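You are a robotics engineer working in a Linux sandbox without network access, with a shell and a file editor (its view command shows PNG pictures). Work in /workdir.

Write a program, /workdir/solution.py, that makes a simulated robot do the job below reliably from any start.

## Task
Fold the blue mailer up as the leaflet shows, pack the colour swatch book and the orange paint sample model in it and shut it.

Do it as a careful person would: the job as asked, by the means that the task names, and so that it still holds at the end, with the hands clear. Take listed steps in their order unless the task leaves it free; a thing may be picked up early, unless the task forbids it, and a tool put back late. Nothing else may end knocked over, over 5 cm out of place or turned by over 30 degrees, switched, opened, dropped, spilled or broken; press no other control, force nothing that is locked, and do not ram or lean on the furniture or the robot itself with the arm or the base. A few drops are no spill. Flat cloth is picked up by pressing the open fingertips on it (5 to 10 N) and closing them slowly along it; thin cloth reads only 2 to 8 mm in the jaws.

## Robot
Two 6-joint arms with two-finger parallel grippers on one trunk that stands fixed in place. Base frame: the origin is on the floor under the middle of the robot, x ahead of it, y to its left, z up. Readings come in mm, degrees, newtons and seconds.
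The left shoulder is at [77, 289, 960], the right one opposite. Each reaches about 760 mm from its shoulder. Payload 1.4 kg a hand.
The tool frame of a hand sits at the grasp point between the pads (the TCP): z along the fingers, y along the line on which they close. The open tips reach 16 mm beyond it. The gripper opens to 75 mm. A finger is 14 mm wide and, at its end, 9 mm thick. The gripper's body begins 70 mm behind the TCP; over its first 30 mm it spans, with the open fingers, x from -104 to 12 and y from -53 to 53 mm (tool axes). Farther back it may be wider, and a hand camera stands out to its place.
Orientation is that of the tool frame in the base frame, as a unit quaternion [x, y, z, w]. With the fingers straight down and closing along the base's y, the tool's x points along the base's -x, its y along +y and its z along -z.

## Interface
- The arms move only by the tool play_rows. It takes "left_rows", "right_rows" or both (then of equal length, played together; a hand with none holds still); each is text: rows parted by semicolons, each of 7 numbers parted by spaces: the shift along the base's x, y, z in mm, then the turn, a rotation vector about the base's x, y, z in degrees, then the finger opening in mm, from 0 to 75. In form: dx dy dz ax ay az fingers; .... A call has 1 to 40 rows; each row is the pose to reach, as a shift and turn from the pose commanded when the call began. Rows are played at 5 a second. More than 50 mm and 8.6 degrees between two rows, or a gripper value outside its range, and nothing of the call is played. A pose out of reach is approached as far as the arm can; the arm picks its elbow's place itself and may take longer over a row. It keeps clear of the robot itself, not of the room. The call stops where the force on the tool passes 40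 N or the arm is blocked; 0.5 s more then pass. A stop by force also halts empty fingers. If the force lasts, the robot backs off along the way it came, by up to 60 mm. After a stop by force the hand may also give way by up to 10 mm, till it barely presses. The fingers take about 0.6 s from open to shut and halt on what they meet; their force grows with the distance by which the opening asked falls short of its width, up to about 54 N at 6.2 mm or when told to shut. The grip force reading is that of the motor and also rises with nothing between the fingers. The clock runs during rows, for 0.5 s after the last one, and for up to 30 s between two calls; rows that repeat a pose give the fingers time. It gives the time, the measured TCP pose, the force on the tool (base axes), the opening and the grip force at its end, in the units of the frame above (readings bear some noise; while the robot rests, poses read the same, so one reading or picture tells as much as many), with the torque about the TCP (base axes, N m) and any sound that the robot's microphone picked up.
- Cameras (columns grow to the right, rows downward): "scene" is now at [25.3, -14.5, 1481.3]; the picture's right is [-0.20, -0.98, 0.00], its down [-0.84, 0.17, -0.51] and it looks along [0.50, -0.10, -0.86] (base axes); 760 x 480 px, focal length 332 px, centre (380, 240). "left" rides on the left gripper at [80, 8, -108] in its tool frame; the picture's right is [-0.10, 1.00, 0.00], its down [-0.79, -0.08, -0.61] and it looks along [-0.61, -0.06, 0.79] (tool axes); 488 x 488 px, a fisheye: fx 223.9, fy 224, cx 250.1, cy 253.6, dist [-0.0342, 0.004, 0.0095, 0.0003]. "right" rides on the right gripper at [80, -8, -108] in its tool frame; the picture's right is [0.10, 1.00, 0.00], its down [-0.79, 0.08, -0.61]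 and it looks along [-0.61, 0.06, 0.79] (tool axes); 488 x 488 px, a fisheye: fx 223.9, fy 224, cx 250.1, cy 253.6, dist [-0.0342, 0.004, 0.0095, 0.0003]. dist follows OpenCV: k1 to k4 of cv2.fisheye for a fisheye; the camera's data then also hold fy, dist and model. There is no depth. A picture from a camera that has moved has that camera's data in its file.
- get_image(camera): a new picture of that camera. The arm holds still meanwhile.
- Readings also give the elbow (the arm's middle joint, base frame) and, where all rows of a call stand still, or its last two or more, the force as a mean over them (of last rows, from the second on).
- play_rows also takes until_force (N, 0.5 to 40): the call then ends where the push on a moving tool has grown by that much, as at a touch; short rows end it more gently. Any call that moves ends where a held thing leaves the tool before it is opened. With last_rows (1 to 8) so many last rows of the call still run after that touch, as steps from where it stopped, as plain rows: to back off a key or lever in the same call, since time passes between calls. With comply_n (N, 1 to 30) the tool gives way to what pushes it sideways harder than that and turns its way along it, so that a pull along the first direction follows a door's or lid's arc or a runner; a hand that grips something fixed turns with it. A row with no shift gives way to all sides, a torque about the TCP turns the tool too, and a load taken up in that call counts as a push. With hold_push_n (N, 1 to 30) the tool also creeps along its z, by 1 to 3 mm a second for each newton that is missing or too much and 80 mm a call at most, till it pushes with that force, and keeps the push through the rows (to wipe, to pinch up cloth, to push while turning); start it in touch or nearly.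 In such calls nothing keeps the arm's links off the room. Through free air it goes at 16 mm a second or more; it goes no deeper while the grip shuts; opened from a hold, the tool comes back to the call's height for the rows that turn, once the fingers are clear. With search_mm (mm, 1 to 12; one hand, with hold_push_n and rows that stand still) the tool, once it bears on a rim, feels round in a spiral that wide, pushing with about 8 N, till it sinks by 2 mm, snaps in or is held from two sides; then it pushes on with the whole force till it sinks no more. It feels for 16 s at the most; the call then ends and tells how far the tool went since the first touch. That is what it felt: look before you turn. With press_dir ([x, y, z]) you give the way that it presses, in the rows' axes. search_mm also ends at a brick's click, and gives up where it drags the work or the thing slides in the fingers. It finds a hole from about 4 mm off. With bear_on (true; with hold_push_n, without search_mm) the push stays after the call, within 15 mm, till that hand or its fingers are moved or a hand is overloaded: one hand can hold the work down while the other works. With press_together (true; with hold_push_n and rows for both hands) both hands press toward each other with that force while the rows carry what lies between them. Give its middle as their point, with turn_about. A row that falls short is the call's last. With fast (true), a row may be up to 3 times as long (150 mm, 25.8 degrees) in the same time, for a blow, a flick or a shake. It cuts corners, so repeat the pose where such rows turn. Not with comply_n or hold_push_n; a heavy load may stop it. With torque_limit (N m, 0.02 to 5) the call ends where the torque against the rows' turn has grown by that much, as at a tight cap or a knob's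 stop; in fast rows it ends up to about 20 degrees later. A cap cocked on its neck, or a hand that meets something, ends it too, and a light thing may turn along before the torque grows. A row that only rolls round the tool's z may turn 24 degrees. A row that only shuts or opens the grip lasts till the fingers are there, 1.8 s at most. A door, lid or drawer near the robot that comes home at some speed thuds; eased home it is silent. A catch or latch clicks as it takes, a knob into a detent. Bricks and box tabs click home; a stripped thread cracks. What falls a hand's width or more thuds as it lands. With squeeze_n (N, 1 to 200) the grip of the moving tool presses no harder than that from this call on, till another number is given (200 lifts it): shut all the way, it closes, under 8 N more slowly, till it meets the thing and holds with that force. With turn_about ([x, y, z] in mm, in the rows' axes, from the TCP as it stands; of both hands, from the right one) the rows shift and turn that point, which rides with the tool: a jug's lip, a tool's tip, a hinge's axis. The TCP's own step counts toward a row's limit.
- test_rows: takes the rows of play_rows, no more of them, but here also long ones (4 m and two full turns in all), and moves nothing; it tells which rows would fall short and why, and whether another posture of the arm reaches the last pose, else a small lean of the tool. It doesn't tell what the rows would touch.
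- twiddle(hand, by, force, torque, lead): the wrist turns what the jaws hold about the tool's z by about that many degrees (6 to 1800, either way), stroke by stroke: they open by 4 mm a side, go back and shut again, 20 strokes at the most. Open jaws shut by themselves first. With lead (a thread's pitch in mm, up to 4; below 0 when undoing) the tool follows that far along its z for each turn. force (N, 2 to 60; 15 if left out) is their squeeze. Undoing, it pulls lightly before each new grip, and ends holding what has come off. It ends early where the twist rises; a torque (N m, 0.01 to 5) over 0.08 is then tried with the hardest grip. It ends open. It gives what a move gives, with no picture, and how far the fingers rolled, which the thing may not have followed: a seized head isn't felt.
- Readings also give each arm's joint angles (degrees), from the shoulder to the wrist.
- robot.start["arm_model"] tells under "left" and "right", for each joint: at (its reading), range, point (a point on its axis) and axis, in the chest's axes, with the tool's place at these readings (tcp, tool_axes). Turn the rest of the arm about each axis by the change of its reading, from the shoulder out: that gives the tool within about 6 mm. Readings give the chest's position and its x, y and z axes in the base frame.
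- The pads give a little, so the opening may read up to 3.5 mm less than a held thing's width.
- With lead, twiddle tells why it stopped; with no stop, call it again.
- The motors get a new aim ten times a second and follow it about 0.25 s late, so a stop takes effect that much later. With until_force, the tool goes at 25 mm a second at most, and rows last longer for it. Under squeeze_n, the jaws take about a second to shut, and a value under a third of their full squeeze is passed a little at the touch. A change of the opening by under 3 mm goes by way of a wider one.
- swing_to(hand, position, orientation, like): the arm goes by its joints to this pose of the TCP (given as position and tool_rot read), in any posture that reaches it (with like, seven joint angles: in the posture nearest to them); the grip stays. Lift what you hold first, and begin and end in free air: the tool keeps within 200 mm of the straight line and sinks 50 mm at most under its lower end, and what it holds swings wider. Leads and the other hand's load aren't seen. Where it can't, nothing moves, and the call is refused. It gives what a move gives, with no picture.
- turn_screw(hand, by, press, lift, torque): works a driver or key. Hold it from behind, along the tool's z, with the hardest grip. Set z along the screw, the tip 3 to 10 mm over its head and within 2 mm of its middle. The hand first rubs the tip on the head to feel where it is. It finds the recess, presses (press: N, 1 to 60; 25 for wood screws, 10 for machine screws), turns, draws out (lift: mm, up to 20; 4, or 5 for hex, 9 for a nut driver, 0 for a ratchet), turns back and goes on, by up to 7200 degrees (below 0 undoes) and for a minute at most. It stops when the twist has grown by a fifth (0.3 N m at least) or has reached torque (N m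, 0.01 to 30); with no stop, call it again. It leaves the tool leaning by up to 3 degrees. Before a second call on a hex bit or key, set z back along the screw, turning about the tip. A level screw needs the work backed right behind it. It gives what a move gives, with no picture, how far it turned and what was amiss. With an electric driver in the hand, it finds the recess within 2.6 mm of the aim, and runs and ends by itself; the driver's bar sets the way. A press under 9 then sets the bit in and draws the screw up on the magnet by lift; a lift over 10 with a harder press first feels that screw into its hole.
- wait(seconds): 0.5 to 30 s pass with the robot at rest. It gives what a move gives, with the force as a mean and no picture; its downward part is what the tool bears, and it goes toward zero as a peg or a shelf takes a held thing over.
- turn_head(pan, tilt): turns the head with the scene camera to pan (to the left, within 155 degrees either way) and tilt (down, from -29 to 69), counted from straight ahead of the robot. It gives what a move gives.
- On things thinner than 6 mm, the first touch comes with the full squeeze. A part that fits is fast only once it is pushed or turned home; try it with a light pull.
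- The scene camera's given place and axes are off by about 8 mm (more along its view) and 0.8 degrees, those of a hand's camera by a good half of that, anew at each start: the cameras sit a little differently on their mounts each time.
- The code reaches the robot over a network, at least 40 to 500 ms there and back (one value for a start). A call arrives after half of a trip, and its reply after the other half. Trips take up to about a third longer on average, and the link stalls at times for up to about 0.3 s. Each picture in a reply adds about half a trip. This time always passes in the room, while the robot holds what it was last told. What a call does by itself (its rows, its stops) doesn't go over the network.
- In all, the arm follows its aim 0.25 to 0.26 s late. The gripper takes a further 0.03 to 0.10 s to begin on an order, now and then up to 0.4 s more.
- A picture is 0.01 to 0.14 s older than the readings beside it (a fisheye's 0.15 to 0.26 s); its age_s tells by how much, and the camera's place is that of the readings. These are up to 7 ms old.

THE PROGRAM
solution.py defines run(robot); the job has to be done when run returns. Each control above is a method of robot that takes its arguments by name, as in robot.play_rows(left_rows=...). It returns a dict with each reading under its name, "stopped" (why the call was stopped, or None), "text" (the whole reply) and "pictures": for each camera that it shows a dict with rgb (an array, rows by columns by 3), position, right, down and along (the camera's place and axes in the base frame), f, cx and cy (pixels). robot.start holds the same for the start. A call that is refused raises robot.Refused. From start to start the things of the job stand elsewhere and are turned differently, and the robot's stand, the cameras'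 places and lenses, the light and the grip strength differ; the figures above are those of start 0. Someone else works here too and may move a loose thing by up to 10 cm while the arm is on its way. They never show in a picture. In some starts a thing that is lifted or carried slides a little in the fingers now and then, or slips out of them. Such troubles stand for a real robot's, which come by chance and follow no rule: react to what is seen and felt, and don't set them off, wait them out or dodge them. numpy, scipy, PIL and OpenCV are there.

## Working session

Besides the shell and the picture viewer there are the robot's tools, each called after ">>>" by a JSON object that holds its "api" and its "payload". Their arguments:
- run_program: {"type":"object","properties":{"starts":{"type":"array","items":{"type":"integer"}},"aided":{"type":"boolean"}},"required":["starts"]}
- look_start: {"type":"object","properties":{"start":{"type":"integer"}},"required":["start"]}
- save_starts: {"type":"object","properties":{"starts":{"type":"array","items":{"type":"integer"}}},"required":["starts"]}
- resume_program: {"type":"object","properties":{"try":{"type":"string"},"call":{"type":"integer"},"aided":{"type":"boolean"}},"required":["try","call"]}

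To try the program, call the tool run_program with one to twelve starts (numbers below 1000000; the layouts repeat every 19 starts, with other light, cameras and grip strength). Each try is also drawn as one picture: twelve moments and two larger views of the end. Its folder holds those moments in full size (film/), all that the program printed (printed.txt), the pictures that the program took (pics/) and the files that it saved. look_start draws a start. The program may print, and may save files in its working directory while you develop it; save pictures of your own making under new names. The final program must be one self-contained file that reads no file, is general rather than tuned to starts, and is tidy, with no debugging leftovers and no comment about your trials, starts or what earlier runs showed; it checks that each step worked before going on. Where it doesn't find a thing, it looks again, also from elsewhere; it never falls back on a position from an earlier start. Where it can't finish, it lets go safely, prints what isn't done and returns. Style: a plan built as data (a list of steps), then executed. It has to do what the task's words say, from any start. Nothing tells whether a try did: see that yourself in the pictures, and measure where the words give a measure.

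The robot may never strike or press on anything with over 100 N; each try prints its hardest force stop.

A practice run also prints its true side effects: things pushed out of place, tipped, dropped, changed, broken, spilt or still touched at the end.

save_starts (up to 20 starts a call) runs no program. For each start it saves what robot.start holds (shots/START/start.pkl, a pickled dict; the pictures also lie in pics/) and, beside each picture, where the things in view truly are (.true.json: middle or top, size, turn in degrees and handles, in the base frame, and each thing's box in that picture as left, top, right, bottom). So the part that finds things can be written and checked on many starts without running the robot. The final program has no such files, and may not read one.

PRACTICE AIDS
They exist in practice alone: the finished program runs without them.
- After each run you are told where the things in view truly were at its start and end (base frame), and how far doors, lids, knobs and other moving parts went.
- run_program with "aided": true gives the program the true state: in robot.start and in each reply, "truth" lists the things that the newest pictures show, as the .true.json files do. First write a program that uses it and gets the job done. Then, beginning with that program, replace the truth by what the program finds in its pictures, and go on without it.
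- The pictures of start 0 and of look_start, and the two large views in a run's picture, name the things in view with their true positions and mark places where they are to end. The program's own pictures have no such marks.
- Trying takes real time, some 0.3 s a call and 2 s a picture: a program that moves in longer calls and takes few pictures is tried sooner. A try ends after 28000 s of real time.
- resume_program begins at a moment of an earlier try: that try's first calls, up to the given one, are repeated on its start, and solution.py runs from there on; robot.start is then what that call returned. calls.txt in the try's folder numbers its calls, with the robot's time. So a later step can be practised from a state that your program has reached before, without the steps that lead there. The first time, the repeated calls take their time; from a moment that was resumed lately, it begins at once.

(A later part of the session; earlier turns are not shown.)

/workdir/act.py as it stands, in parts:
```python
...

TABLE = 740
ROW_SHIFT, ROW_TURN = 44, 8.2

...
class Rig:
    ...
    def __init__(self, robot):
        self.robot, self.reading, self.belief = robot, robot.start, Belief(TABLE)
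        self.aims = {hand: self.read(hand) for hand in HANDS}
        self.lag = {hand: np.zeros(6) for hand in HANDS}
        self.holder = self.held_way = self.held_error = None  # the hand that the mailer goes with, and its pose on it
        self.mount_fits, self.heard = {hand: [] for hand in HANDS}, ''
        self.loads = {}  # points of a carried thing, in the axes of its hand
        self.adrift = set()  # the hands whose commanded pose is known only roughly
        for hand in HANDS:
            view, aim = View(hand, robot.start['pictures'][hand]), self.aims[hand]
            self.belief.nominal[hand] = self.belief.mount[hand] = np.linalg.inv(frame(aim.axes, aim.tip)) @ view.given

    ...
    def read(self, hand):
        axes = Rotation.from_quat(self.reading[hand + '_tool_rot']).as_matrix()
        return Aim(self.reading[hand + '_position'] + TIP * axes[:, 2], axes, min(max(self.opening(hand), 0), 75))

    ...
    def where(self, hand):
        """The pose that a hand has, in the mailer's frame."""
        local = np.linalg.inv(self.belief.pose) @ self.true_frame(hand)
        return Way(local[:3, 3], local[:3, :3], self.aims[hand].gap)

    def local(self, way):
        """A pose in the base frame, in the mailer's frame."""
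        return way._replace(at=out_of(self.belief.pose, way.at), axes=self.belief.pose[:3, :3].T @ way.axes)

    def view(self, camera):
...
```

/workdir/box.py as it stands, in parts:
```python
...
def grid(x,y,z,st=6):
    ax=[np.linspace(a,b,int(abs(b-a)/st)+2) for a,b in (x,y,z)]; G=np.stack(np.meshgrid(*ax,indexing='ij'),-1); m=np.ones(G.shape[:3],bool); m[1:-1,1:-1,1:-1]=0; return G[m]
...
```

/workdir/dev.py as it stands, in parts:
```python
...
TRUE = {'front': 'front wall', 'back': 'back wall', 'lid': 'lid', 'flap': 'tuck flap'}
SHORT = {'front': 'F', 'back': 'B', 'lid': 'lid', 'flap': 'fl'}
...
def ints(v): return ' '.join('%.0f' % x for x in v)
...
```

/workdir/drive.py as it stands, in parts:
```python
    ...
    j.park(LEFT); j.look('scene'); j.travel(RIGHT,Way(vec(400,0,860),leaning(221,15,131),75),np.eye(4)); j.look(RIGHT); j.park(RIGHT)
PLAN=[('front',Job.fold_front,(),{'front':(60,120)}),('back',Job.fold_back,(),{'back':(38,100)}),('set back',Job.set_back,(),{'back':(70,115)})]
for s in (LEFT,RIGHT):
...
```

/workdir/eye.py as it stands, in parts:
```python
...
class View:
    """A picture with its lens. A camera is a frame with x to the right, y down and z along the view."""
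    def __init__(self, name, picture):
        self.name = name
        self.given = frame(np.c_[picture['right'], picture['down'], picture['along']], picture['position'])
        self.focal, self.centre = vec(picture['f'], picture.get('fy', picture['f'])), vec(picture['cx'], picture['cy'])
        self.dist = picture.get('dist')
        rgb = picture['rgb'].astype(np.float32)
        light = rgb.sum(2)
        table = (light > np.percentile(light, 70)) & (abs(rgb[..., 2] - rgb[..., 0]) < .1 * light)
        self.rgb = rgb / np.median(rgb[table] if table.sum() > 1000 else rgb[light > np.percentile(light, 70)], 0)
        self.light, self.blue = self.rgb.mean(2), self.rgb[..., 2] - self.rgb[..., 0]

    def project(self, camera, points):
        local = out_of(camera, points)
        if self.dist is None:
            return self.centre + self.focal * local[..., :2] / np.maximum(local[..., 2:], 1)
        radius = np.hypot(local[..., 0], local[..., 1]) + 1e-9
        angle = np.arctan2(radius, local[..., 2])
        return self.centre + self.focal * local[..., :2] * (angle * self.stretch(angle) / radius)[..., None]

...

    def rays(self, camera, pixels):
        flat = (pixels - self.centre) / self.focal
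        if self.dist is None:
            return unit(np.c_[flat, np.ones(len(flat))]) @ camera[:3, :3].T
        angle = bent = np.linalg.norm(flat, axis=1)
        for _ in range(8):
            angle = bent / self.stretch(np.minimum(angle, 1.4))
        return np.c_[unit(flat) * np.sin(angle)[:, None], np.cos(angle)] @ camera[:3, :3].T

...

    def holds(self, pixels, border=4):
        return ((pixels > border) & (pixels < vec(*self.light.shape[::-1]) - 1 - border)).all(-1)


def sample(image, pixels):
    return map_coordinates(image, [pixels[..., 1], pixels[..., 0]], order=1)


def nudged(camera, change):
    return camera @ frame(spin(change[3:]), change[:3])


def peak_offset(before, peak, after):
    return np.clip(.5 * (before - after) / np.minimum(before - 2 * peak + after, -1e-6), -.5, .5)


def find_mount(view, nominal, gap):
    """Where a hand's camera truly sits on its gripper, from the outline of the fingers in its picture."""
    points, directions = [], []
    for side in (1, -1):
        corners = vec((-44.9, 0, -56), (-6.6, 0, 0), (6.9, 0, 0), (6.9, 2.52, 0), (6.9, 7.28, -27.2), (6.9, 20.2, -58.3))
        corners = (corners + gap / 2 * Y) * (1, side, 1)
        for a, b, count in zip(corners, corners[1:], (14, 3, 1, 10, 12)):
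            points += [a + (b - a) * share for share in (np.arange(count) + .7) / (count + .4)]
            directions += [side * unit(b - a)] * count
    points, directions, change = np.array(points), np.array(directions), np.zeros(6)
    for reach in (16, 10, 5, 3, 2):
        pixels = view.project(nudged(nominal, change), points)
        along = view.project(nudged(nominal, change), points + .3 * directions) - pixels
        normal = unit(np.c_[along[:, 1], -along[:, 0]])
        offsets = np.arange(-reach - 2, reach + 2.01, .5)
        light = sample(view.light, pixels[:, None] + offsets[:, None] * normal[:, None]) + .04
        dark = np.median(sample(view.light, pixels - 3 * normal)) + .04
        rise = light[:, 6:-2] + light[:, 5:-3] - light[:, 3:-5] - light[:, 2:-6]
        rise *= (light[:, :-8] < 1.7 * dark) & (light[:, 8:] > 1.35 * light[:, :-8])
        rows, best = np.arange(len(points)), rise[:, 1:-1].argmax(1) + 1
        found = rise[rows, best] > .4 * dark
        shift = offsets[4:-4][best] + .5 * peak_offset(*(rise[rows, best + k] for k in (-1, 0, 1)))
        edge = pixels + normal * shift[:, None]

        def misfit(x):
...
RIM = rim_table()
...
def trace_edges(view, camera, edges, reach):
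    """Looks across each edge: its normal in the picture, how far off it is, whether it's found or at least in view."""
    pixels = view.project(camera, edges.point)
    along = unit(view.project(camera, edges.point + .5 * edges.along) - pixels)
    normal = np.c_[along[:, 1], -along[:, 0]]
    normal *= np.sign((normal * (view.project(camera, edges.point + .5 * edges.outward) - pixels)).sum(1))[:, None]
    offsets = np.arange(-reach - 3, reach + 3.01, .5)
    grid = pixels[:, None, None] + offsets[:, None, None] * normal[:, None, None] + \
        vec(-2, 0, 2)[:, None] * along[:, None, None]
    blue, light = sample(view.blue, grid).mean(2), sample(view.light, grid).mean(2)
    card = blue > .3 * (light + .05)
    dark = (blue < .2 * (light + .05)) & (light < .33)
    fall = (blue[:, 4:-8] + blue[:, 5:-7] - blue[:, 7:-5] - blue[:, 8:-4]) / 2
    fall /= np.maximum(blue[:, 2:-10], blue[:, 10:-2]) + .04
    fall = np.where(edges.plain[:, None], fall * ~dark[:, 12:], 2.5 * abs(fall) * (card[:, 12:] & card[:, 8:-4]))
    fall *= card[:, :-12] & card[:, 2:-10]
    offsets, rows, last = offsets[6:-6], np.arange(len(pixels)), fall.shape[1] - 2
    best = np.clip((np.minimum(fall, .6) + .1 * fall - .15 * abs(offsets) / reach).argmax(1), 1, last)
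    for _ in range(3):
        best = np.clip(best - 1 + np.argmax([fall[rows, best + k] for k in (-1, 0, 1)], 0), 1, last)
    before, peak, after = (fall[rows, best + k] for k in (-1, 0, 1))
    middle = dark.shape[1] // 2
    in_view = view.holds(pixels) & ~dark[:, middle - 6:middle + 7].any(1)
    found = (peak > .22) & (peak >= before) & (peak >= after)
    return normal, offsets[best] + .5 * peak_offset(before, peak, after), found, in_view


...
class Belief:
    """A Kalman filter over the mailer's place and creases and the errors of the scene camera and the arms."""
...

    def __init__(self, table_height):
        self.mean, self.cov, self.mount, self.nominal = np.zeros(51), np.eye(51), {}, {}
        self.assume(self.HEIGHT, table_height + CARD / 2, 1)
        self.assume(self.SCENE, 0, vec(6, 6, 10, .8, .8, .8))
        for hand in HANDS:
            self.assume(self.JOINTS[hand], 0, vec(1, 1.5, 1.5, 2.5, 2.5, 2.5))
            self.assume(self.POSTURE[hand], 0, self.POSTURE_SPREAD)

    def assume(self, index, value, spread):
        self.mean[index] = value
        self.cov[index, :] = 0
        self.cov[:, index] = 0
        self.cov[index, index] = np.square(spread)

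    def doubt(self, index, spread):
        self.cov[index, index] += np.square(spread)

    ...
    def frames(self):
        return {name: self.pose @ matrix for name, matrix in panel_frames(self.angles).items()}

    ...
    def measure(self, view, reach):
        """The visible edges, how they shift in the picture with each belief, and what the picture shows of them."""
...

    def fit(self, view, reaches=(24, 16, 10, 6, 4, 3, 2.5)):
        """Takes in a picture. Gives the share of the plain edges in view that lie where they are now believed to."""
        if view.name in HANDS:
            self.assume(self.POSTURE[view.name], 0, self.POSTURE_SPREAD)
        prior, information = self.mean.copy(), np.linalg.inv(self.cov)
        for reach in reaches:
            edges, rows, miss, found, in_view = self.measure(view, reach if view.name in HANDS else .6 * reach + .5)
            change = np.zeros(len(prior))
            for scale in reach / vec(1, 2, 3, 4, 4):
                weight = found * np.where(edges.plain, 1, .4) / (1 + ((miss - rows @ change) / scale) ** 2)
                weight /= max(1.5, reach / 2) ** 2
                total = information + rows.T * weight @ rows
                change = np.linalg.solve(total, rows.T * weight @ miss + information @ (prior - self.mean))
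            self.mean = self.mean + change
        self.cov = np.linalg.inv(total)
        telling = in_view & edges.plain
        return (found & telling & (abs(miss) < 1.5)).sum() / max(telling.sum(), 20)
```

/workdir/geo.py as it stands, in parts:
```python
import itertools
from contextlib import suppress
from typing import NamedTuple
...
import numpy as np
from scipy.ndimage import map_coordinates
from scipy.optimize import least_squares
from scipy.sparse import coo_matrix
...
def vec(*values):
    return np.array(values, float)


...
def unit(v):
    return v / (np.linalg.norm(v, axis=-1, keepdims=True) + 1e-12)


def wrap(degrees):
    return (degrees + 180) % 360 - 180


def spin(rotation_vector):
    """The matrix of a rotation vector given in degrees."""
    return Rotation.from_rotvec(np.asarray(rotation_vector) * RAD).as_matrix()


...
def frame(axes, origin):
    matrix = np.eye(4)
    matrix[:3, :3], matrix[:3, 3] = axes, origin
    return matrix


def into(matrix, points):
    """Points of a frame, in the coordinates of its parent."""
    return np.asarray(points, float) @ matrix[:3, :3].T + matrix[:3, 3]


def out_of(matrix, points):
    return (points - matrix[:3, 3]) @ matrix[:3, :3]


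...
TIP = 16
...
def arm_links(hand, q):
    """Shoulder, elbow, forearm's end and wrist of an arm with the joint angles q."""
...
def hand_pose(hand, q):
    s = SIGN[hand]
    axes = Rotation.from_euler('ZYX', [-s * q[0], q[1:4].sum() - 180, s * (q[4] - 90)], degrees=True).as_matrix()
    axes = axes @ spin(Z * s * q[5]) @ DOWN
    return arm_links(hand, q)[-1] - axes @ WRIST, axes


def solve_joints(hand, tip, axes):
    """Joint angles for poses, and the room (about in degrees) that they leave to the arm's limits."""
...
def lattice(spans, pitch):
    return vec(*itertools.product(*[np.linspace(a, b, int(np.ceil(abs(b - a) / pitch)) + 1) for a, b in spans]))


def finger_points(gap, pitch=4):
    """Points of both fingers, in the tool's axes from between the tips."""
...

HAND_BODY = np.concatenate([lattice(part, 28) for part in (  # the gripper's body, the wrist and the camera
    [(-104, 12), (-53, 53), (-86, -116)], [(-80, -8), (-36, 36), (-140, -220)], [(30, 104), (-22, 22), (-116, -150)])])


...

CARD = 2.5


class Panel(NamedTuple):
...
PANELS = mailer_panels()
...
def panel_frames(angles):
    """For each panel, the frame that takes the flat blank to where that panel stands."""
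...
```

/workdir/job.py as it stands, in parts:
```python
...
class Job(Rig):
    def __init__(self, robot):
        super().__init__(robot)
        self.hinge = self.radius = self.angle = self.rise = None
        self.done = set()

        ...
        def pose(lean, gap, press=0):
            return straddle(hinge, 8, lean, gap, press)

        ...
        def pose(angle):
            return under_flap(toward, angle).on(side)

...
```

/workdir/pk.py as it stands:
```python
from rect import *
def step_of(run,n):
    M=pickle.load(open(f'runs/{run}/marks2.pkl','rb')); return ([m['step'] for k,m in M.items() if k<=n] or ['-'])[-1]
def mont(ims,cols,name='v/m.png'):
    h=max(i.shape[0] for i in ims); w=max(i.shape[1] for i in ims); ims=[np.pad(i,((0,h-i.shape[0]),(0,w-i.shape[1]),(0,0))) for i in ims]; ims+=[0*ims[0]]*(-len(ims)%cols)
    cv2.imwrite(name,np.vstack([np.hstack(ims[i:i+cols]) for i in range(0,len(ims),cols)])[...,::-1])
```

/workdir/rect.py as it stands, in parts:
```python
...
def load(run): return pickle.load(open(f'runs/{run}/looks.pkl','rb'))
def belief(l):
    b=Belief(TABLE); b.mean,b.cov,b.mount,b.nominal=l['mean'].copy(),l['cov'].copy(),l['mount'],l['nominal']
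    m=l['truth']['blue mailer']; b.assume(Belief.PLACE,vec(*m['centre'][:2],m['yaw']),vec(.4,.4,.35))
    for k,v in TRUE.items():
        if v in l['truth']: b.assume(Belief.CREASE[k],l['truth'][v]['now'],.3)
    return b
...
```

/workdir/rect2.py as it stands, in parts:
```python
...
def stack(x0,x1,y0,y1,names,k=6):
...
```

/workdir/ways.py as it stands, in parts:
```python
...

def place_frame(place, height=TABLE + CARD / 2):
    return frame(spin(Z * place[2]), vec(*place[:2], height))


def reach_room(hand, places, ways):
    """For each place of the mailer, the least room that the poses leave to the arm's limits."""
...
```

```bash
cd /workdir; mkdir -p old/039 && cp geo.py eye.py act.py ways.py job.py dev.py solution.py old/039/
python3 - <<'E'
import re
g=open('geo.py').read()
g=g.replace("import itertools\nfrom contextlib","import copy\nimport itertools\nfrom contextlib")
g=g.replace("from scipy.ndimage import map_coordinates\n","from scipy import ndimage\n")
g=g.replace('''HAND_BODY = np.concatenate([lattice(part, 28) for part in (  # the gripper's body, the wrist and the camera
    [(-104, 12), (-53, 53), (-86, -116)], [(-80, -8), (-36, 36), (-140, -220)], [(30, 104), (-22, 22), (-116, -150)])])
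''','''HAND_PARTS = [lattice(part, 28) for part in (  # the gripper's body, the wrist and the camera
    [(-104, 12), (-53, 53), (-86, -116)], [(-80, -8), (-36, 36), (-116, -220)], [(12, 104), (-22, 22), (-110, -150)])]
HAND_BODY = np.concatenate(HAND_PARTS)


def arm_parts(hand, q, gap):
    """The parts of an arm from the fingers up, each as points whose hull holds it."""
    (tip, axes), links, ball = hand_pose(hand, q), arm_links(hand, q), 60 * unit(lattice([(-1, 1)] * 3, 1))
    fingers = finger_points(gap, 12)
    parts = [fingers[side * fingers[:, 1] >= 0] for side in (1, -1)] + HAND_PARTS
    return [part @ axes.T + tip for part in parts] + [np.r_[a + ball, b + ball] for a, b in zip(links, links[1:])]
''')
g=g.replace('''CARD = 2.5

''','''TABLE, CARD = 740, 2.5


def place_frame(place, height=TABLE + CARD / 2):
    """The frame of a thing on the table; a place is its x, y and yaw."""
    return frame(spin(Z * place[2]), vec(*place[:2], height))

''')
open('geo.py','w').write(g)
a=open('act.py').read(); a=a.replace("TABLE = 740\n",""); open('act.py','w').write(a)
w=open('ways.py').read(); w=w.replace('''def place_frame(place, height=TABLE + CARD / 2):
    return frame(spin(Z * place[2]), vec(*place[:2], height))


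''',''); open('ways.py','w').write(w)

e=open('eye.py').read()
e=e.replace('''        self.light, self.blue = self.rgb.mean(2), self.rgb[..., 2] - self.rgb[..., 0]
''','''        self.light, self.blue = self.rgb.mean(2), self.rgb[..., 2] - self.rgb[..., 0]
        self.card, self.hidden = self.blue > .3 * (self.light + .05), np.zeros(light.shape, np.float32)
''')
e=e.replace("angle = np.arctan2(radius, local[..., 2])\n","angle = np.minimum(np.arctan2(radius, local[..., 2]), 1.6)\n")
e=e[:e.index("    def rays(self")]+'''    def holds(self, pixels, border=4):
        return ((pixels > border) & (pixels < vec(*self.light.shape[::-1]) - 1 - border)).all(-1)

    def hide(self, camera, parts):
        """Marks what these parts of the robot may cover."""
        for part in parts:
            ahead = part[out_of(camera, part)[:, 2] > 10]
            if len(ahead):
                cv2.fillConvexPoly(self.hidden, cv2.convexHull(self.project(camera, ahead).astype(np.int32)), 1)
        self.hidden = cv2.dilate(self.hidden, np.ones((9, 9))) * ~self.card

    def evidence(self, thing):
        """For each pixel 1 if it has the thing's colour, -1 if not, and 0 if the thing may lie behind it."""
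        red, green, blue = np.moveaxis(self.rgb, 2, 0)
        orange = (red - blue > .55 * red + .06) & (green < .7 * red)
        dark = (self.light < .45) & ~self.card & ~orange
        own, unsure = {'mailer': (self.card, dark | orange), 'model': (orange, False),
                       'book': (ndimage.binary_fill_holes(dark & (self.hidden == 0)), orange)}[thing]
        return np.where(own, 1, -(1 - self.hidden) * np.logical_not(unsure)).astype(np.float32)

    def match(self, camera, thing, solids, place, reach, turns, pitch):
        """Slides and turns a shape, made of convex solids, about a place.

        Gives the place at which the shape and its surroundings agree best with the picture, and how well (1 at best).
        """
        def shadow(points):
            return (eye + (points - eye) * (level - eye[2]) / np.minimum(points[:, 2:] - eye[2], -20))[:, :2]

        eye, level, found = camera[:3, 3], np.median(np.concatenate(solids)[:, 2]), []
        shapes = [[(shadow(into(place_frame(place + turn * Z, 0), solid)) - place[:2]) / pitch for solid in solids]
                  for turn in turns]
        half, reach = int(max(abs(part).max() for shape in shapes for part in shape)) + 6, int(reach / pitch)
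        offsets = pitch * np.arange(-half - reach, half + reach + 1)
        cells = np.stack(np.broadcast_arrays(*np.meshgrid(place[0] + offsets, place[1] + offsets), level), -1)
        plan = sample(self.evidence(thing), self.project(camera, cells))
        for turn, shape in zip(turns, shapes):
            inner = np.zeros((2 * half + 1,) * 2, np.float32)
            for part in shape:
                cv2.fillConvexPoly(inner, cv2.convexHull(np.int32(16 * (part + half) + .5)), 1, shift=4)
            template = 2 * inner - cv2.dilate(inner, np.ones((9, 9)))
            scores = cv2.matchTemplate(plan, template, cv2.TM_CCORR) / abs(template).sum()
            found.append((scores.max(), *(pitch * (vec(*cv2.minMaxLoc(scores)[3]) - reach)), turn))
        score, *move = max(found)
        return place + move, score


'''+e[e.index("def sample(image"):]
e=e.replace("return map_coordinates(","return ndimage.map_coordinates(")
e=e.replace('''    dark = (blue < .2 * (light + .05)) & (light < .33)
''','''    dark = (blue < .2 * (light + .05)) & ((light < .33) | (sample(view.hidden, grid[:, :, 1]) > .5))
''')
e=e[:e.index("    def fit(self, view")]+'''    def fitted(self, view, guess):
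        """The belief that a picture leads to from a first guess.

        Its share tells how many of the plain edges in view lie where they should, its merit how likely it is.
        """
        trial, information, near = copy.copy(self), np.linalg.inv(self.cov), view.name in HANDS
        trial.mean = guess
        for reach in (24, 16, 10, 6, 4, 3, 2.5):
            edges, rows, miss, found, in_view = trial.measure(view, reach if near else .6 * reach + .5)
            change = np.zeros(len(guess))
            for scale in reach / vec(1, 2, 3, 4, 4):
                weight = found * np.where(edges.plain, 1, .4) / (1 + ((miss - rows @ change) / scale) ** 2)
                weight /= max(1.5, reach / 2) ** 2
                total = information + rows.T * weight @ rows
                change = np.linalg.solve(total, rows.T * weight @ miss + information @ (self.mean - trial.mean))
            trial.mean = trial.mean + change
        hit, telling = found & (abs(miss) < 1.5), in_view & edges.plain
        trial.cov, trial.share = np.linalg.inv(total), ((hit & telling).sum() + 12) / (telling.sum() + 12)
        camera, cover, change = trial.camera(view)[0], np.zeros_like(view.hidden), trial.mean - self.mean
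        for index, matrix in enumerate(trial.frames().values()):
            rim = into(matrix, RIM[RIM[:, 0] == index, 1:4] * (1, 1, 0))
            cv2.fillPoly(cover, [np.int32(view.project(camera, rim) + .5)], 1)
        trial.merit = np.where(edges.plain, 2 * hit - 1, hit - .3)[in_view].sum() + \\
            (cover * view.evidence('mailer')).sum() / (30 if near else 8) - 3 * np.sqrt(change @ information @ change)
        return trial

    def guess(self, index, value):
        mean = self.mean.copy()
        mean[index] = value
        return mean

    def searched(self, view, reach, turn):
        """The believed state, moved to where the picture shows the mailer's shape within this shift and turn."""
        camera, place = self.camera(view)[0], self.place
        solids = [into(matrix, np.pad(PANELS[name].outline, ((0, 0), (0, 1)))) + self.mean[self.HEIGHT] * Z
                  for name, matrix in panel_frames(self.angles).items()]
        for reach, turns in ((reach, np.arange(-turn, turn + 1, 6)), (24, np.arange(-6, 7, 2))):
            place = view.match(camera, 'mailer', solids, place, reach, turns, 4)[0]
        return self.guess(self.PLACE, place)

    def seen(self, view, first=None):
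        """The belief after a picture; creases that are in doubt are tried at all their angles."""
        doubtful = [index for index in self.CREASE.values() if self.cov[index, index] > 6 ** 2]
        best = self.fitted(view, self.mean if first is None else first)
        for index in doubtful:
            spread = 5 * np.sqrt(self.cov[index, index])
            angles = [angle for angle in np.arange(0, 140, 22) if 14 < abs(angle - best.mean[index])
                      and abs(angle - self.mean[index]) < spread + 11]
            best = max([best] + [self.fitted(view, best.guess(index, angle)) for angle in angles], key=lambda b: b.merit)
        return best
'''
e=e.replace("def __init__(self, table_height):","def __init__(self):").replace("table_height + CARD","TABLE + CARD")
open('eye.py','w').write(e)
E
sed -i 's/Belief(TABLE)/Belief()/' act.py rect.py ev.py
cat > ev.py <<'E'
"""ev.py RUN... : tracking from the saved priors, without the truth"""
import sys,time
from pk import *
def prior(l):
    b=Belief(); b.mean,b.cov,b.mount,b.nominal=l['mean'].copy(),l['cov'].copy(),l['mount'],l['nominal']
    if l['cam'] in HANDS: b.assume(b.POSTURE[l['cam']],0,b.POSTURE_SPREAD)
    return b
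def mkview(l,b):
    v=View(l['cam'],l['pic']); parts=[]
    for h in HANDS:
        r=l['reading']; ax=Rotation.from_quat(r[h+'_tool_rot']).as_matrix(); q=solve_joints(h,r[h+'_position']+TIP*ax[:,2],ax)[0]+b.offsets(h)
        parts+=arm_parts(h,q,max(r[h+'_opening'],0))[:3 if h==l['cam'] else None]
    v.hide(b.camera(v)[0],parts); return v
def truth(l):
    m=l['truth']['blue mailer']; return vec(*m['centre'][:2],m['yaw']),{k:l['truth'][v]['now'] for k,v in TRUE.items() if v in l['truth']},m['tilt']
def errs(b,l):
    p,a,t=truth(l); d=b.pose[:2,:2].T@(p[:2]-b.place[:2]); return vec(*d,wrap(p[2]-b.place[2])),{k:a[k]-b.angles[k] for k in a}
def draw(l,b,v,zoom=None):
    im=l['pic']['rgb'].copy(); im[v.hidden>0]=im[v.hidden>0]*.6+(60,0,0); cam=b.camera(v)[0]; k=1; o=vec(0,0)
    if l['cam']=='scene':
        o=np.clip(v.project(cam,b.mean[:3]+50*Z)-122,0,(760-244,480-244)).astype(int); k=2; im=cv2.resize(im[o[1]:o[1]+244,o[0]:o[0]+244],None,fx=2,fy=2,interpolation=cv2.INTER_CUBIC)
    ed,rows,miss,found,inv=b.measure(v,2.5)
    for p,pl,f,m,i in zip((v.project(cam,ed.point)-o+.5)*k-.5,ed.plain,found,miss,inv):
        if i: cv2.circle(im,tuple(int(x) for x in p),1,((0,255,0) if pl else (0,255,255)) if f and abs(m)<1.5 else ((255,0,0) if pl else (255,0,255)),-1)
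    return im
if __name__=='__main__':
  for run in sys.argv[1:]:
    print('#',run); t=time.time()
    for l in load(run):
        b=prior(l); b.doubt(b.PLACE,vec(2,2,1)); b.doubt(np.arange(4,21),np.where(abs(b.mean[4:21])>10,3,1))
        e0,a0=errs(b,l); v=mkview(l,b); b=b.seen(v); e,a=errs(b,l); step=step_of(run,l['n'])
        if b.share<.7 or abs(e).max()>5 or max(abs(x) for k,x in a.items() if 'ear' not in k or 'ear' in step)>6 or os.environ.get('A'):
            print(l['n'],step,l['cam'],'%.2f'%b.share,'t%d'%truth(l)[2],f'[{ints(e0)}]->[{ints(e)}]',' '.join(f'{SHORT[k]}:{a0[k]:.0f}>{a[k]:.0f}' for k in a if abs(a[k])>5 or abs(a0[k])>12),flush=True)
    print('t',round(time.time()-t))
E
python3 ev.py 039_start62 039_start64 039_start75
```

```text
# 039_start62
94 left back ear left 0.87 t0 [-1 -6 -0]->[-1 -0 0] F:0>-12 lid:12>3
248 right front ear right 0.90 t0 [1 1 0]->[1 -0 0] rfe:3>7
267 right raise right 0.96 t3 [-1 -7 -0]->[-1 -7 -1] 
292 right side right 0.81 t0 [0 0 -0]->[-0 0 -0] lo:0>6 rfe:7>7
333 model right 0.59 t0 [-0 -0 -0]->[0 1 -0] 
376 left wing left 0.81 t0 [-2 -0 0]->[-1 -1 1] ro:-0>6
424 flap left 0.67 t0 [-0 0 0]->[0 0 0] 
434 flap left 0.76 t0 [-4 13 -6]->[-3 6 -1] 
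446 tuck left 0.75 t0 [5 9 1]->[4 7 0] lid:7>7 fl:-18>1
449 tuck left 0.71 t0 [0 -0 0]->[4 2 -1] fl:22>24
455 tuck left 0.68 t0 [-5 14 -0]->[-3 6 0] fl:-25>-25
465 tuck left 0.70 t0 [-2 -1 -0]->[-1 -0 -1] lid:7>6 fl:-5>-5
t 18
# 039_start64
85 back right 0.96 t0 [-3 3 3]->[2 0 0] F:6>6
102 left back ear left 0.80 t0 [5 -7 -1]->[2 -5 -0] F:0>-10 lid:13>4
119 left back ear left 0.87 t0 [-0 11 -1]->[-2 6 -0] 
239 right front ear right 0.95 t1 [3 -1 -0]->[5 -2 -0] 
327 book right 0.63 t0 [0 0 0]->[2 1 1] 
344 model right 0.61 t0 [-0 0 0]->[2 1 1] 
424 flap scene 0.69 t0 [-0 0 1]->[-0 -0 -0] 
435 tuck right 0.86 t0 [5 26 -7]->[-2 17 -2] 
448 tuck right 0.74 t0 [-0 -0 -0]->[-4 3 1] fl:22>20
456 tuck right 0.69 t0 [7 11 -8]->[-2 6 -0] lid:7>-28 fl:-41>-41
466 tuck right 0.45 t0 [1 -0 0]->[-1 0 0] lid:-24>-30
t 18
# 039_start75
21 front left 0.99 t0 [3 12 0]->[0 6 0] 
53 back left 0.90 t0 [6 -0 -0]->[8 7 -0] 
94 left back ear left 0.83 t0 [2 -1 -0]->[12 5 0] F:0>-8
111 left back ear left 0.93 t0 [-1 3 -0]->[6 6 1] 
124 left front ear left 0.91 t0 [-1 3 -1]->[5 4 0] 
140 left front ear left 0.85 t0 [1 -0 0]->[6 1 0] lfe:2>6
251 right front ear right 0.92 t1 [0 1 -0]->[1 0 -0] lo:0>5 rfe:3>7
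336 model right 0.69 t0 [0 -0 -0]->[0 1 -0] 
368 right wing right 0.89 t0 [0 0 -0]->[1 -1 -0] lo:0>6
409 flap left 0.83 t0 [1 -1 -0]->[-5 -1 1] 
417 flap left 0.82 t0 [-5 -0 -2]->[-5 6 -2] 
429 tuck left 0.73 t0 [-7 26 10]->[-3 21 4] 
443 tuck left 0.72 t0 [-1 -1 0]->[-5 9 -2] fl:19>21
451 tuck left 0.88 t0 [-3 6 5]->[-4 10 -1] fl:-19>-19
454 tuck left 0.83 t0 [0 2 -1]->[-3 7 -2] 
459 tuck left 0.74 t0 [-4 -18 -1]->[-4 -10 -2] fl:6>6
464 tuck left 0.73 t0 [-5 -9 0]->[-4 -4 -1] fl:-7>-7
t 18
```

```bash
cd /workdir; cat > sh.py <<'E'
"""sh.py RUN:n,n ... : pictures with the fit"""
from ev import *
ims=[]
for arg in sys.argv[1:]:
    run,ns=arg.split(':'); run=run.replace('/','_start')
    for l in load(run):
        if str(l['n']) in ns.split(','):
            if os.environ.get('T'): b=belief(l); v=mkview(l,b); b=b.fitted(v,b.mean)
            elif 'post' in l: b=prior(l); v=mkview(l,b); b.mean=l['post']; b.share=l['share']
            else: b=prior(l); b.doubt(b.PLACE,vec(2,2,1)); b.doubt(np.arange(4,21),np.where(abs(b.mean[4:21])>10,3,1)); v=mkview(l,b); b=b.seen(v)
            im=draw(l,b,v); cv2.putText(im,f"{run[9:]} {l['n']} {step_of(run,l['n'])} {b.share:.2f}",(4,16),0,.5,(255,255,0),1); ims.append(im)
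mont(ims,3)
E
T=1 python3 sh.py 039/64:443,448,456,466,477 039/62:94,449,455,465
```

```text
(no output)
```

View /workdir/v/m.png

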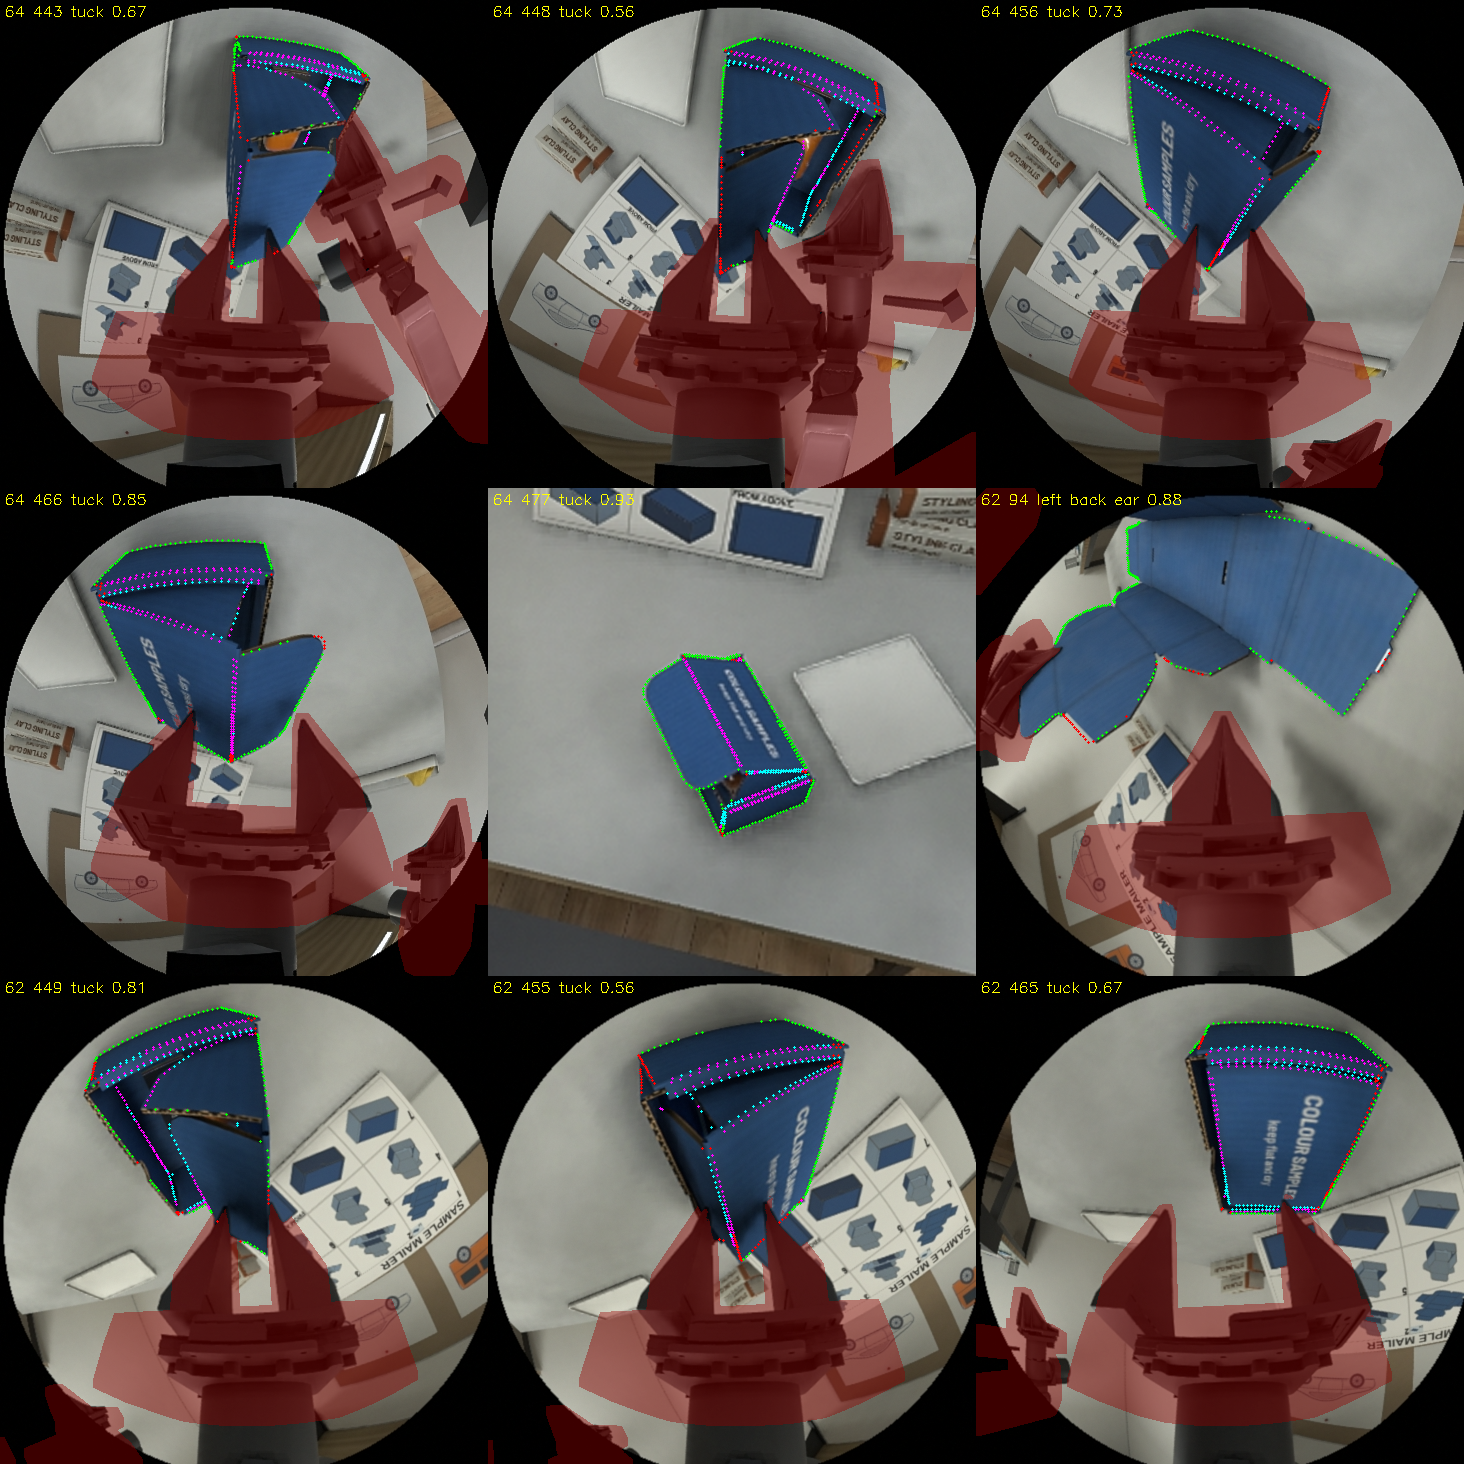

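```bash
cd /workdir; cat > ev2.py <<'E'
"""ev2.py RUN... : relative errors; C=1 corrupts the step's crease"""
from ev import *
def tipin(b,l,h):
    r=l['reading']; ax=Rotation.from_quat(r[h+'_tool_rot']).as_matrix(); q=solve_joints(h,r[h+'_position']+TIP*ax[:,2],ax)[0]+b.offsets(h)
    return out_of(b.pose,hand_pose(h,q)[0])
def creases(step):
    s=step.split()[0]
    return {'front':['front'],'back':['back'],'set back':['back'],'flap':['flap'],'tuck':['lid','flap']}.get(step) or ([step] if 'ear' in step or 'wing' in step else [s+' outer'] if 'raise' in step else [s+' outer',s+' top',s+' inner'] if 'side' in step else [])
rng=np.random.default_rng(0); C=os.environ.get('C'); N=0; bad=0; R=[]
for run in sys.argv[1:]:
    run=run.replace('/','_start')
    for l in load(run):
        step=step_of(run,l['n']); cs=creases(step)
        if truth(l)[2]>2 or os.environ.get('S','') not in step or C and not cs: continue
        o=belief(l); o.assume(o.POSTURE.get(l['cam'],[]),0,.45); v=mkview(l,o); o=o.fitted(v,o.mean)
        b=prior(l); b.doubt(b.PLACE,vec(2,2,1)); b.doubt(np.arange(4,21),np.where(abs(b.mean[4:21])>10,3,1))
        if step=='tuck': b.doubt([b.CREASE[c] for c in cs],10)
        if C:
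            c=b.CREASE[cs[rng.integers(len(cs))]]; t=o.mean[c]; b.assume(c,t+(40 if t<60 else -40),12)
        e0,a0=errs(b,l); b=b.seen(mkview(l,b)); e,a=errs(b,l); rel=tipin(b,l,l['cam'])-tipin(o,l,l['cam']) if l['cam'] in HANDS else e; N+=1; R.append(abs(rel).max())
        if abs(rel).max()>4 or max([abs(a[k]) for k in cs],default=0)>8 or b.share<.55:
            bad+=1; print(run[9:],l['n'],step,l['cam'],'%.2f/%.2f'%(b.share,o.share),f'rel[{ints(rel)}]',' '.join(f'{SHORT[k]}:{a0[k]:.0f}>{a[k]:.0f}' for k in a if abs(a[k])>7),flush=True)
print(bad,'of',N,'rel pct',np.percentile(R,[50,90,99]))
E
(python3 ev2.py 039/62 039/64 039/75 039/58 039/66 039/74 > v/e1.txt &  C=1 python3 ev2.py 039/62 039/64 039/75 > v/e2.txt; wait); cat v/e1.txt; echo; cat v/e2.txt
```

```text
Still running in the background as job /tmp/bash_jobs.1000/ffcbf434d023 (pid 7228).
```

```bash
cd /workdir; cat v/e1.txt; echo; cat v/e2.txt; top -bn1 | head -12; kill -- -$(cat /tmp/bash_jobs.1000/ffcbf434d023/pid)
```

```text
62 455 tuck left 0.67/0.68 rel[-0 0 0] fl:-25>-25
64 102 left back ear left 0.80/0.85 rel[-2 -5 3] F:0>-10
64 435 tuck right 0.86/0.68 rel[0 5 -0] 
64 456 tuck right 0.69/0.71 rel[-1 2 -2] lid:7>-29 fl:-41>-43
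75 94 left back ear left 0.83/0.57 rel[7 1 -2] F:0>-8
75 429 tuck left 0.72/0.66 rel[-1 10 -1] 
75 451 tuck left 0.88/0.70 rel[-1 1 0] fl:-19>-22
75 459 tuck left 0.70/0.79 rel[-1 -4 -0] 
58 95 back right 0.88/0.97 rel[-6 8 1] 
58 379 right wing left 0.94/0.67 rel[2 -1 -6] 
58 450 flap left 0.83/0.78 rel[2 6 -2] 
58 454 tuck left 0.79/0.83 rel[-0 1 -3] fl:0>-8
58 463 tuck left 0.73/0.75 rel[2 2 -11] lid:10>-32 fl:-22>-33
58 492 tuck scene 0.85/0.85 rel[-1 -3 0] fl:1>11
66 21 front left 0.98/0.98 rel[0 0 -0] F:-8>-9
66 329 book right 0.44/0.39 rel[-1 0 -2] 
66 339 model right 0.81/0.77 rel[0 4 0] 
66 480 tuck left 0.68/0.68 rel[-1 -0 -0] fl:-25>-25
74 76 back right 0.89/0.97 rel[-8 6 1] 
74 321 book right 0.34/0.44 rel[3 1 1] 
74 338 model right 0.41/0.48 rel[1 1 -1] 
74 409 flap left 0.84/0.76 rel[-3 -5 0] 
74 429 tuck left 0.87/0.81 rel[0 6 1] 
74 451 tuck left 0.69/0.68 rel[-1 4 -0] fl:-36>-38 lo:-0>-7
74 456 tuck left 0.67/0.69 rel[-0 -0 -1] F:0>7 fl:-22>-22
25 of 419 rel pct [1.2 2.5 6.8]

62 35 front left 0.68/0.96 rel[0 1 0] F:-40>-30
62 77 back right 0.54/0.97 rel[-3 5 7] B:-40>-56
62 82 set back right 0.49/0.94 rel[3 5 -0] B:-40>-25
62 112 left back ear scene 0.90/0.92 rel[-0 0 0] lbe:40>36
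62 119 left front ear right 0.88/0.90 rel[0 1 1] lfe:-40>-44
62 140 left front ear left 0.89/0.92 rel[0 -0 -1] lfe:40>39
62 141 left front ear scene 0.90/0.89 rel[0 -0 0] lfe:40>40
62 167 left side right 0.79/0.85 rel[0 3 2] li:-40>-19
62 184 left side left 0.86/0.87 rel[0 0 -0] lt:40>8 li:-2>-10
62 206 right back ear left 0.86/0.86 rel[-0 -1 -1] rbe:-40>-40
62 228 right back ear scene 0.89/0.95 rel[2 -1 0] rbe:40>40
62 248 right front ear right 0.86/0.77 rel[-1 0 -1] rfe:40>40
62 249 right front ear scene 0.92/0.96 rel[1 -2 1] rfe:40>38
62 302 right side scene 0.96/0.94 rel[1 -1 0] ri:40>41
62 343 right wing left 0.86/0.90 rel[-1 1 -1] rw:-40>-14
62 365 right wing scene 0.84/0.95 rel[1 -2 0] rw:40>40
62 372 left wing right 0.81/0.78 rel[-0 0 -2] lw:-40>-20
62 393 left wing left 0.87/0.74 rel[-0 2 -0] lw:40>40
62 394 left wing scene 0.83/0.94 rel[0 -1 -0] lw:40>39
62 403 flap left 0.63/0.85 rel[0 1 -2] fl:-40>-31
62 411 flap left 0.69/0.78 rel[-1 -2 1] fl:-40>-57
62 413 flap left 0.61/0.68 rel[2 -1 -4] fl:-40>-28
62 426 flap left 0.70/0.76 rel[-1 0 0] fl:40>40
62 435 flap scene 0.71/0.92 rel[-0 -0 -0] fl:-40>-41
62 438 tuck left 0.73/0.76 rel[1 0 -3] fl:-40>-13
62 455 tuck left 0.62/0.68 rel[-0 -0 0] lid:8>19
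62 460 tuck left 0.59/0.81 rel[-0 -0 -1] fl:40>37
62 465 tuck left 0.63/0.64 rel[-0 1 -2] fl:40>25
64 53 front scene 0.80/0.98 rel[-1 2 0] F:40>40
64 90 set back right 0.32/0.98 rel[-1 -0 0] B:-40>-41
64 102 left back ear left 0.82/0.85 rel[-2 -5 3] F:0>-10
64 120 left back ear scene 0.90/0.91 rel[-0 -1 -1] lbe:40>33
64 128 left front ear right 0.80/0.87 rel[0 1 0] lfe:-40>-40
64 148 left front ear left 0.88/0.91 rel[0 -0 -1] lfe:40>38
64 149 left front ear scene 0.94/0.92 rel[1 0 0] lfe:40>40
64 175 left side right 0.85/0.73 rel[-1 1 -0] lt:-40>-18
64 192 left side left 0.89/0.93 rel[-0 0 -1] li:-40>-40
64 202 left side scene 0.98/0.98 rel[-0 -1 1] li:40>39
64 211 right back ear left 0.89/0.90 rel[-2 -1 -1] rbe:-40>-40
64 233 right back ear scene 0.91/0.93 rel[1 -2 0] rbe:40>38
64 255 right front ear right 0.89/0.79 rel[-0 -0 -0] rfe:40>37
64 256 right front ear scene 0.92/0.95 rel[1 -2 0] rfe:40>38
64 283 right side left 0.73/0.76 rel[-1 -0 0] ri:-40>-38
64 300 right side right 0.80/0.73 rel[1 0 0] rbe:8>8 rt:40>9 ri:-2>-9
64 312 right side right 0.83/0.84 rel[-0 -1 1] ri:40>40
64 313 right side scene 0.96/0.96 rel[1 -1 0] rt:40>32
64 354 right wing left 0.81/0.85 rel[0 -0 -2] rw:-40>-24
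64 377 right wing scene 0.91/0.91 rel[0 -2 0] rw:40>15
64 386 left wing right 0.83/0.81 rel[1 0 -2] lw:-40>-29
64 408 left wing scene 0.81/0.93 rel[-1 -2 -0] lw:40>39
64 416 flap right 0.67/0.83 rel[-0 -2 -1] fl:-40>-31
64 423 flap right 0.64/0.79 rel[0 -2 2] fl:-40>-10
64 424 flap scene 0.66/0.71 rel[-0 -0 -0] fl:-40>-40
64 428 tuck left 0.79/0.67 rel[-0 2 -1] lid:-40>-9
64 435 tuck right 0.86/0.68 rel[0 5 -0] 
64 456 tuck right 0.65/0.71 rel[-1 2 -1] fl:-41>-41
75 8 front left 0.88/0.97 rel[-1 -1 -7] F:-40>-33
75 46 front scene 0.69/0.99 rel[1 -0 -1] F:40>40
75 82 set back right 0.28/0.98 rel[7 3 1] B:-40>-44
75 94 left back ear left 0.83/0.57 rel[7 1 -2] F:0>-8
75 112 left back ear scene 0.88/0.93 rel[-1 -0 1] lbe:40>34
75 120 left front ear right 0.88/0.90 rel[0 0 -0] lfe:-40>-44
75 140 left front ear left 0.84/0.88 rel[0 -0 -2] lfe:40>37
75 141 left front ear scene 0.95/0.88 rel[-1 -0 0] lfe:40>40
75 199 left side left 0.87/0.91 rel[-4 -1 1] lt:40>34
75 200 left side scene 0.96/0.97 rel[-1 1 -1] lt:40>40
75 209 right back ear left 0.87/0.86 rel[1 -1 -1] rbe:-40>-39
75 231 right back ear scene 0.86/0.93 rel[-1 2 -0] rbe:40>37
75 251 right front ear right 0.89/0.79 rel[-1 -0 -0] rfe:40>40
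75 252 right front ear scene 0.89/0.93 rel[-1 1 -0] rfe:40>40
75 303 right side scene 0.95/0.94 rel[-1 2 -0] ro:40>41
75 346 right wing left 0.69/0.82 rel[-0 2 -1] rw:-40>-40
75 369 right wing scene 0.80/0.88 rel[0 1 -0] rw:40>20
75 378 left wing right 0.81/0.88 rel[-1 1 -1] lw:-40>-12
75 400 left wing scene 0.78/0.92 rel[0 1 0] lw:40>39
75 409 flap left 0.75/0.78 rel[-1 0 -0] fl:-40>-29
75 417 flap left 0.81/0.67 rel[-2 -0 2] fl:-40>-73
75 418 flap scene 0.91/0.87 rel[1 -4 0] fl:-40>-54
75 429 tuck left 0.71/0.66 rel[-2 10 2] fl:-40>-29
75 443 tuck left 0.47/0.60 rel[1 1 -1] lid:-40>-22 fl:19>29
75 451 tuck left 0.72/0.70 rel[-1 1 0] fl:40>40
75 454 tuck left 0.59/0.72 rel[-1 0 0] lid:1>-33 fl:40>40
75 459 tuck left 0.58/0.79 rel[-1 -11 -0] B:-1>-10 lid:40>10
75 468 tuck scene 0.92/0.92 rel[1 -2 0] fl:40>11
84 of 184 rel pct [1.3 2.8 7.5]
top - 21:17:36 up  4:39,  0 users,  load average: 2.72, 3.07, 1.79
Tasks: 72 total, 1 running, 71 sleep, 0 d-sleep, 0 stopped, 0 zombie
%Cpu(s):  0.0 us,  0.0 sy,  0.0 ni,100.0 id,  0.0 wa,  0.0 hi,  0.0 si,  0.0 st 
MiB Mem :   3987.3 total,   3302.7 free,    353.3 used,    561.2 buff/cache     
MiB Swap:      0.0 total,      0.0 free,      0.0 used.   3634.0 avail Mem 

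  PID USER      PR  NI    VIRT    RES    SHR S  %CPU  %MEM     TIME+ COMMAND
    1 root      10 -10   69276  14192   9876 S   0.0   0.3   1:03.82 process_a+
    2 root      20   0       0      0      0 S   0.0   0.0   0:00.00 kthreadd
    3 root      20   0       0      0      0 S   0.0   0.0   0:00.00 pool_work+
    4 root       0 -20       0      0      0 I   0.0   0.0   0:00.00 kworker/R+
    5 root       0 -20       0      0      0 I   0.0   0.0   0:00.00 kworker/R+
bash: kill: (-7228) - No such process
```

```bash
cd /workdir; python3 - <<'E'
e=open('eye.py').read()
e=e.replace('''        own, unsure = {'mailer': (self.card, dark | orange), 'model': (orange, False),
                       'book': (ndimage.binary_fill_holes(dark & (self.hidden == 0)), orange)}[thing]
        return np.where(own, 1, -(1 - self.hidden) * np.logical_not(unsure)).astype(np.float32)
''','''        own, unsure = {'mailer': (self.card, dark | orange), 'model': (orange, self.hidden),
                       'book': (dark & (self.hidden == 0), orange)}[thing]
        if thing != 'mailer':  # print and glints
            own = cv2.morphologyEx(np.uint8(own), cv2.MORPH_CLOSE, np.ones((7, 7)))
        return np.where(own, 1, (self.hidden - 1) * (1 - unsure)).astype(np.float32)
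''')
e=e.replace('''        self.hidden = cv2.dilate(self.hidden, np.ones((9, 9))) * ~self.card
''','''        self.hidden = cv2.dilate(self.hidden, np.ones((9, 9))) * ~self.card
        self.mailer = self.evidence('mailer')
''')
e=e.replace("(cover * view.evidence('mailer')).sum()","(cover * view.mailer).sum()")
e=e.replace('''    def fitted(self, view, guess):
        """The belief that a picture leads to from a first guess.
''','''    def fitted(self, view, guess, free=(), reaches=(24, 16, 10, 6, 4, 3, 2.5)):
        """The belief that a picture leads to from a first guess, which for the free entries replaces the old belief.
''')
e=e.replace('''        trial.mean = guess
        for reach in (24, 16, 10, 6, 4, 3, 2.5):''','''        trial.mean, prior = guess, self.guess(list(free), guess[list(free)])
        for reach in reaches:''')
e=e.replace("information @ (self.mean - trial.mean))","information @ (prior - trial.mean))")
e=e[:e.index("    def seen(self")]+'''    def seen(self, view, first=None):
        """The belief after a picture; creases that are in doubt are tried at all their angles."""
        doubtful = [index for index in self.CREASE.values() if self.cov[index, index] > 6 ** 2]
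        best = self.fitted(view, self.mean if first is None else first)
        for index in doubtful * min(len(doubtful), 2):
            angles = np.arange(0, 140, 15)
            angles = angles[(abs(angles - best.mean[index]) > 8) & (abs(angles - self.mean[index]) < 5 * self.cov[index, index] ** .5 + 8)]
            trials = [self.fitted(view, best.guess(index, angle), doubtful, (12, 7, 4, 2.5)) for angle in angles]
            best = max([best] + trials, key=lambda trial: trial.merit)
        return best
'''
open('eye.py','w').write(e)
E
export OMP_NUM_THREADS=1 OPENBLAS_NUM_THREADS=1; time (C=1 timeout 200 python3 ev2.py 039/62 > v/e1.txt &  C=1 timeout 200 python3 ev2.py 039/64 > v/e2.txt; wait); cat v/e1.txt; echo; cat v/e2.txt
```

```text
62 77 back right 0.71/0.97 rel[6 -2 -1] F:5>-15 B:-40>-90
62 167 left side right 0.79/0.85 rel[1 1 2] li:-40>-10
62 184 left side left 0.88/0.87 rel[-0 0 -0] li:-2>9
62 206 right back ear left 0.80/0.86 rel[-1 -1 -2] rbe:-40>-41
62 249 right front ear scene 0.97/0.96 rel[1 -2 1] rfe:40>20
62 302 right side scene 0.96/0.94 rel[1 -1 0] ri:40>41
62 343 right wing left 0.85/0.90 rel[-1 1 -1] rw:-40>-14
62 365 right wing scene 0.96/0.95 rel[1 -2 0] rw:40>-13
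62 411 flap left 0.82/0.78 rel[0 0 0] fl:-40>14
62 426 flap left 0.85/0.76 rel[-1 0 0] fl:40>-11
62 434 flap left 0.76/0.73 rel[-2 3 1] fl:-40>-63
62 455 tuck left 0.64/0.68 rel[1 1 -2] lid:8>-31 fl:40>32
62 460 tuck left 0.81/0.81 rel[0 -0 -2] lid:-4>-54 fl:40>42
62 465 tuck left 0.63/0.64 rel[0 1 -2] fl:40>25
14 of 61 rel pct [1.2 1.9 4. ]

64 149 left front ear scene 0.94/0.92 rel[1 0 0] lfe:40>40
64 175 left side right 0.85/0.73 rel[-1 1 0] li:-40>-10
64 211 right back ear left 0.85/0.90 rel[-2 -1 -2] rbe:-40>-46
64 256 right front ear scene 0.96/0.95 rel[1 -2 0] rfe:40>24
64 313 right side scene 0.95/0.96 rel[1 -1 0] ri:40>42
64 386 left wing right 0.84/0.81 rel[0 0 -2] lw:-40>-39
64 416 flap right 0.77/0.83 rel[-1 -1 -1] fl:-40>-12
64 424 flap scene 0.66/0.71 rel[-0 -0 -0] fl:-40>-40
64 435 tuck right 0.87/0.68 rel[-0 6 -0] 
64 456 tuck right 0.64/0.71 rel[-1 2 -3] lid:7>-32 fl:40>40
64 461 tuck right 0.83/0.76 rel[-1 2 -3] lid:-6>-51 fl:-40>-40
11 of 63 rel pct [1.2 2.4 4.1]
real	0m50.950s
user	1m39.733s
sys	0m0.415s
```

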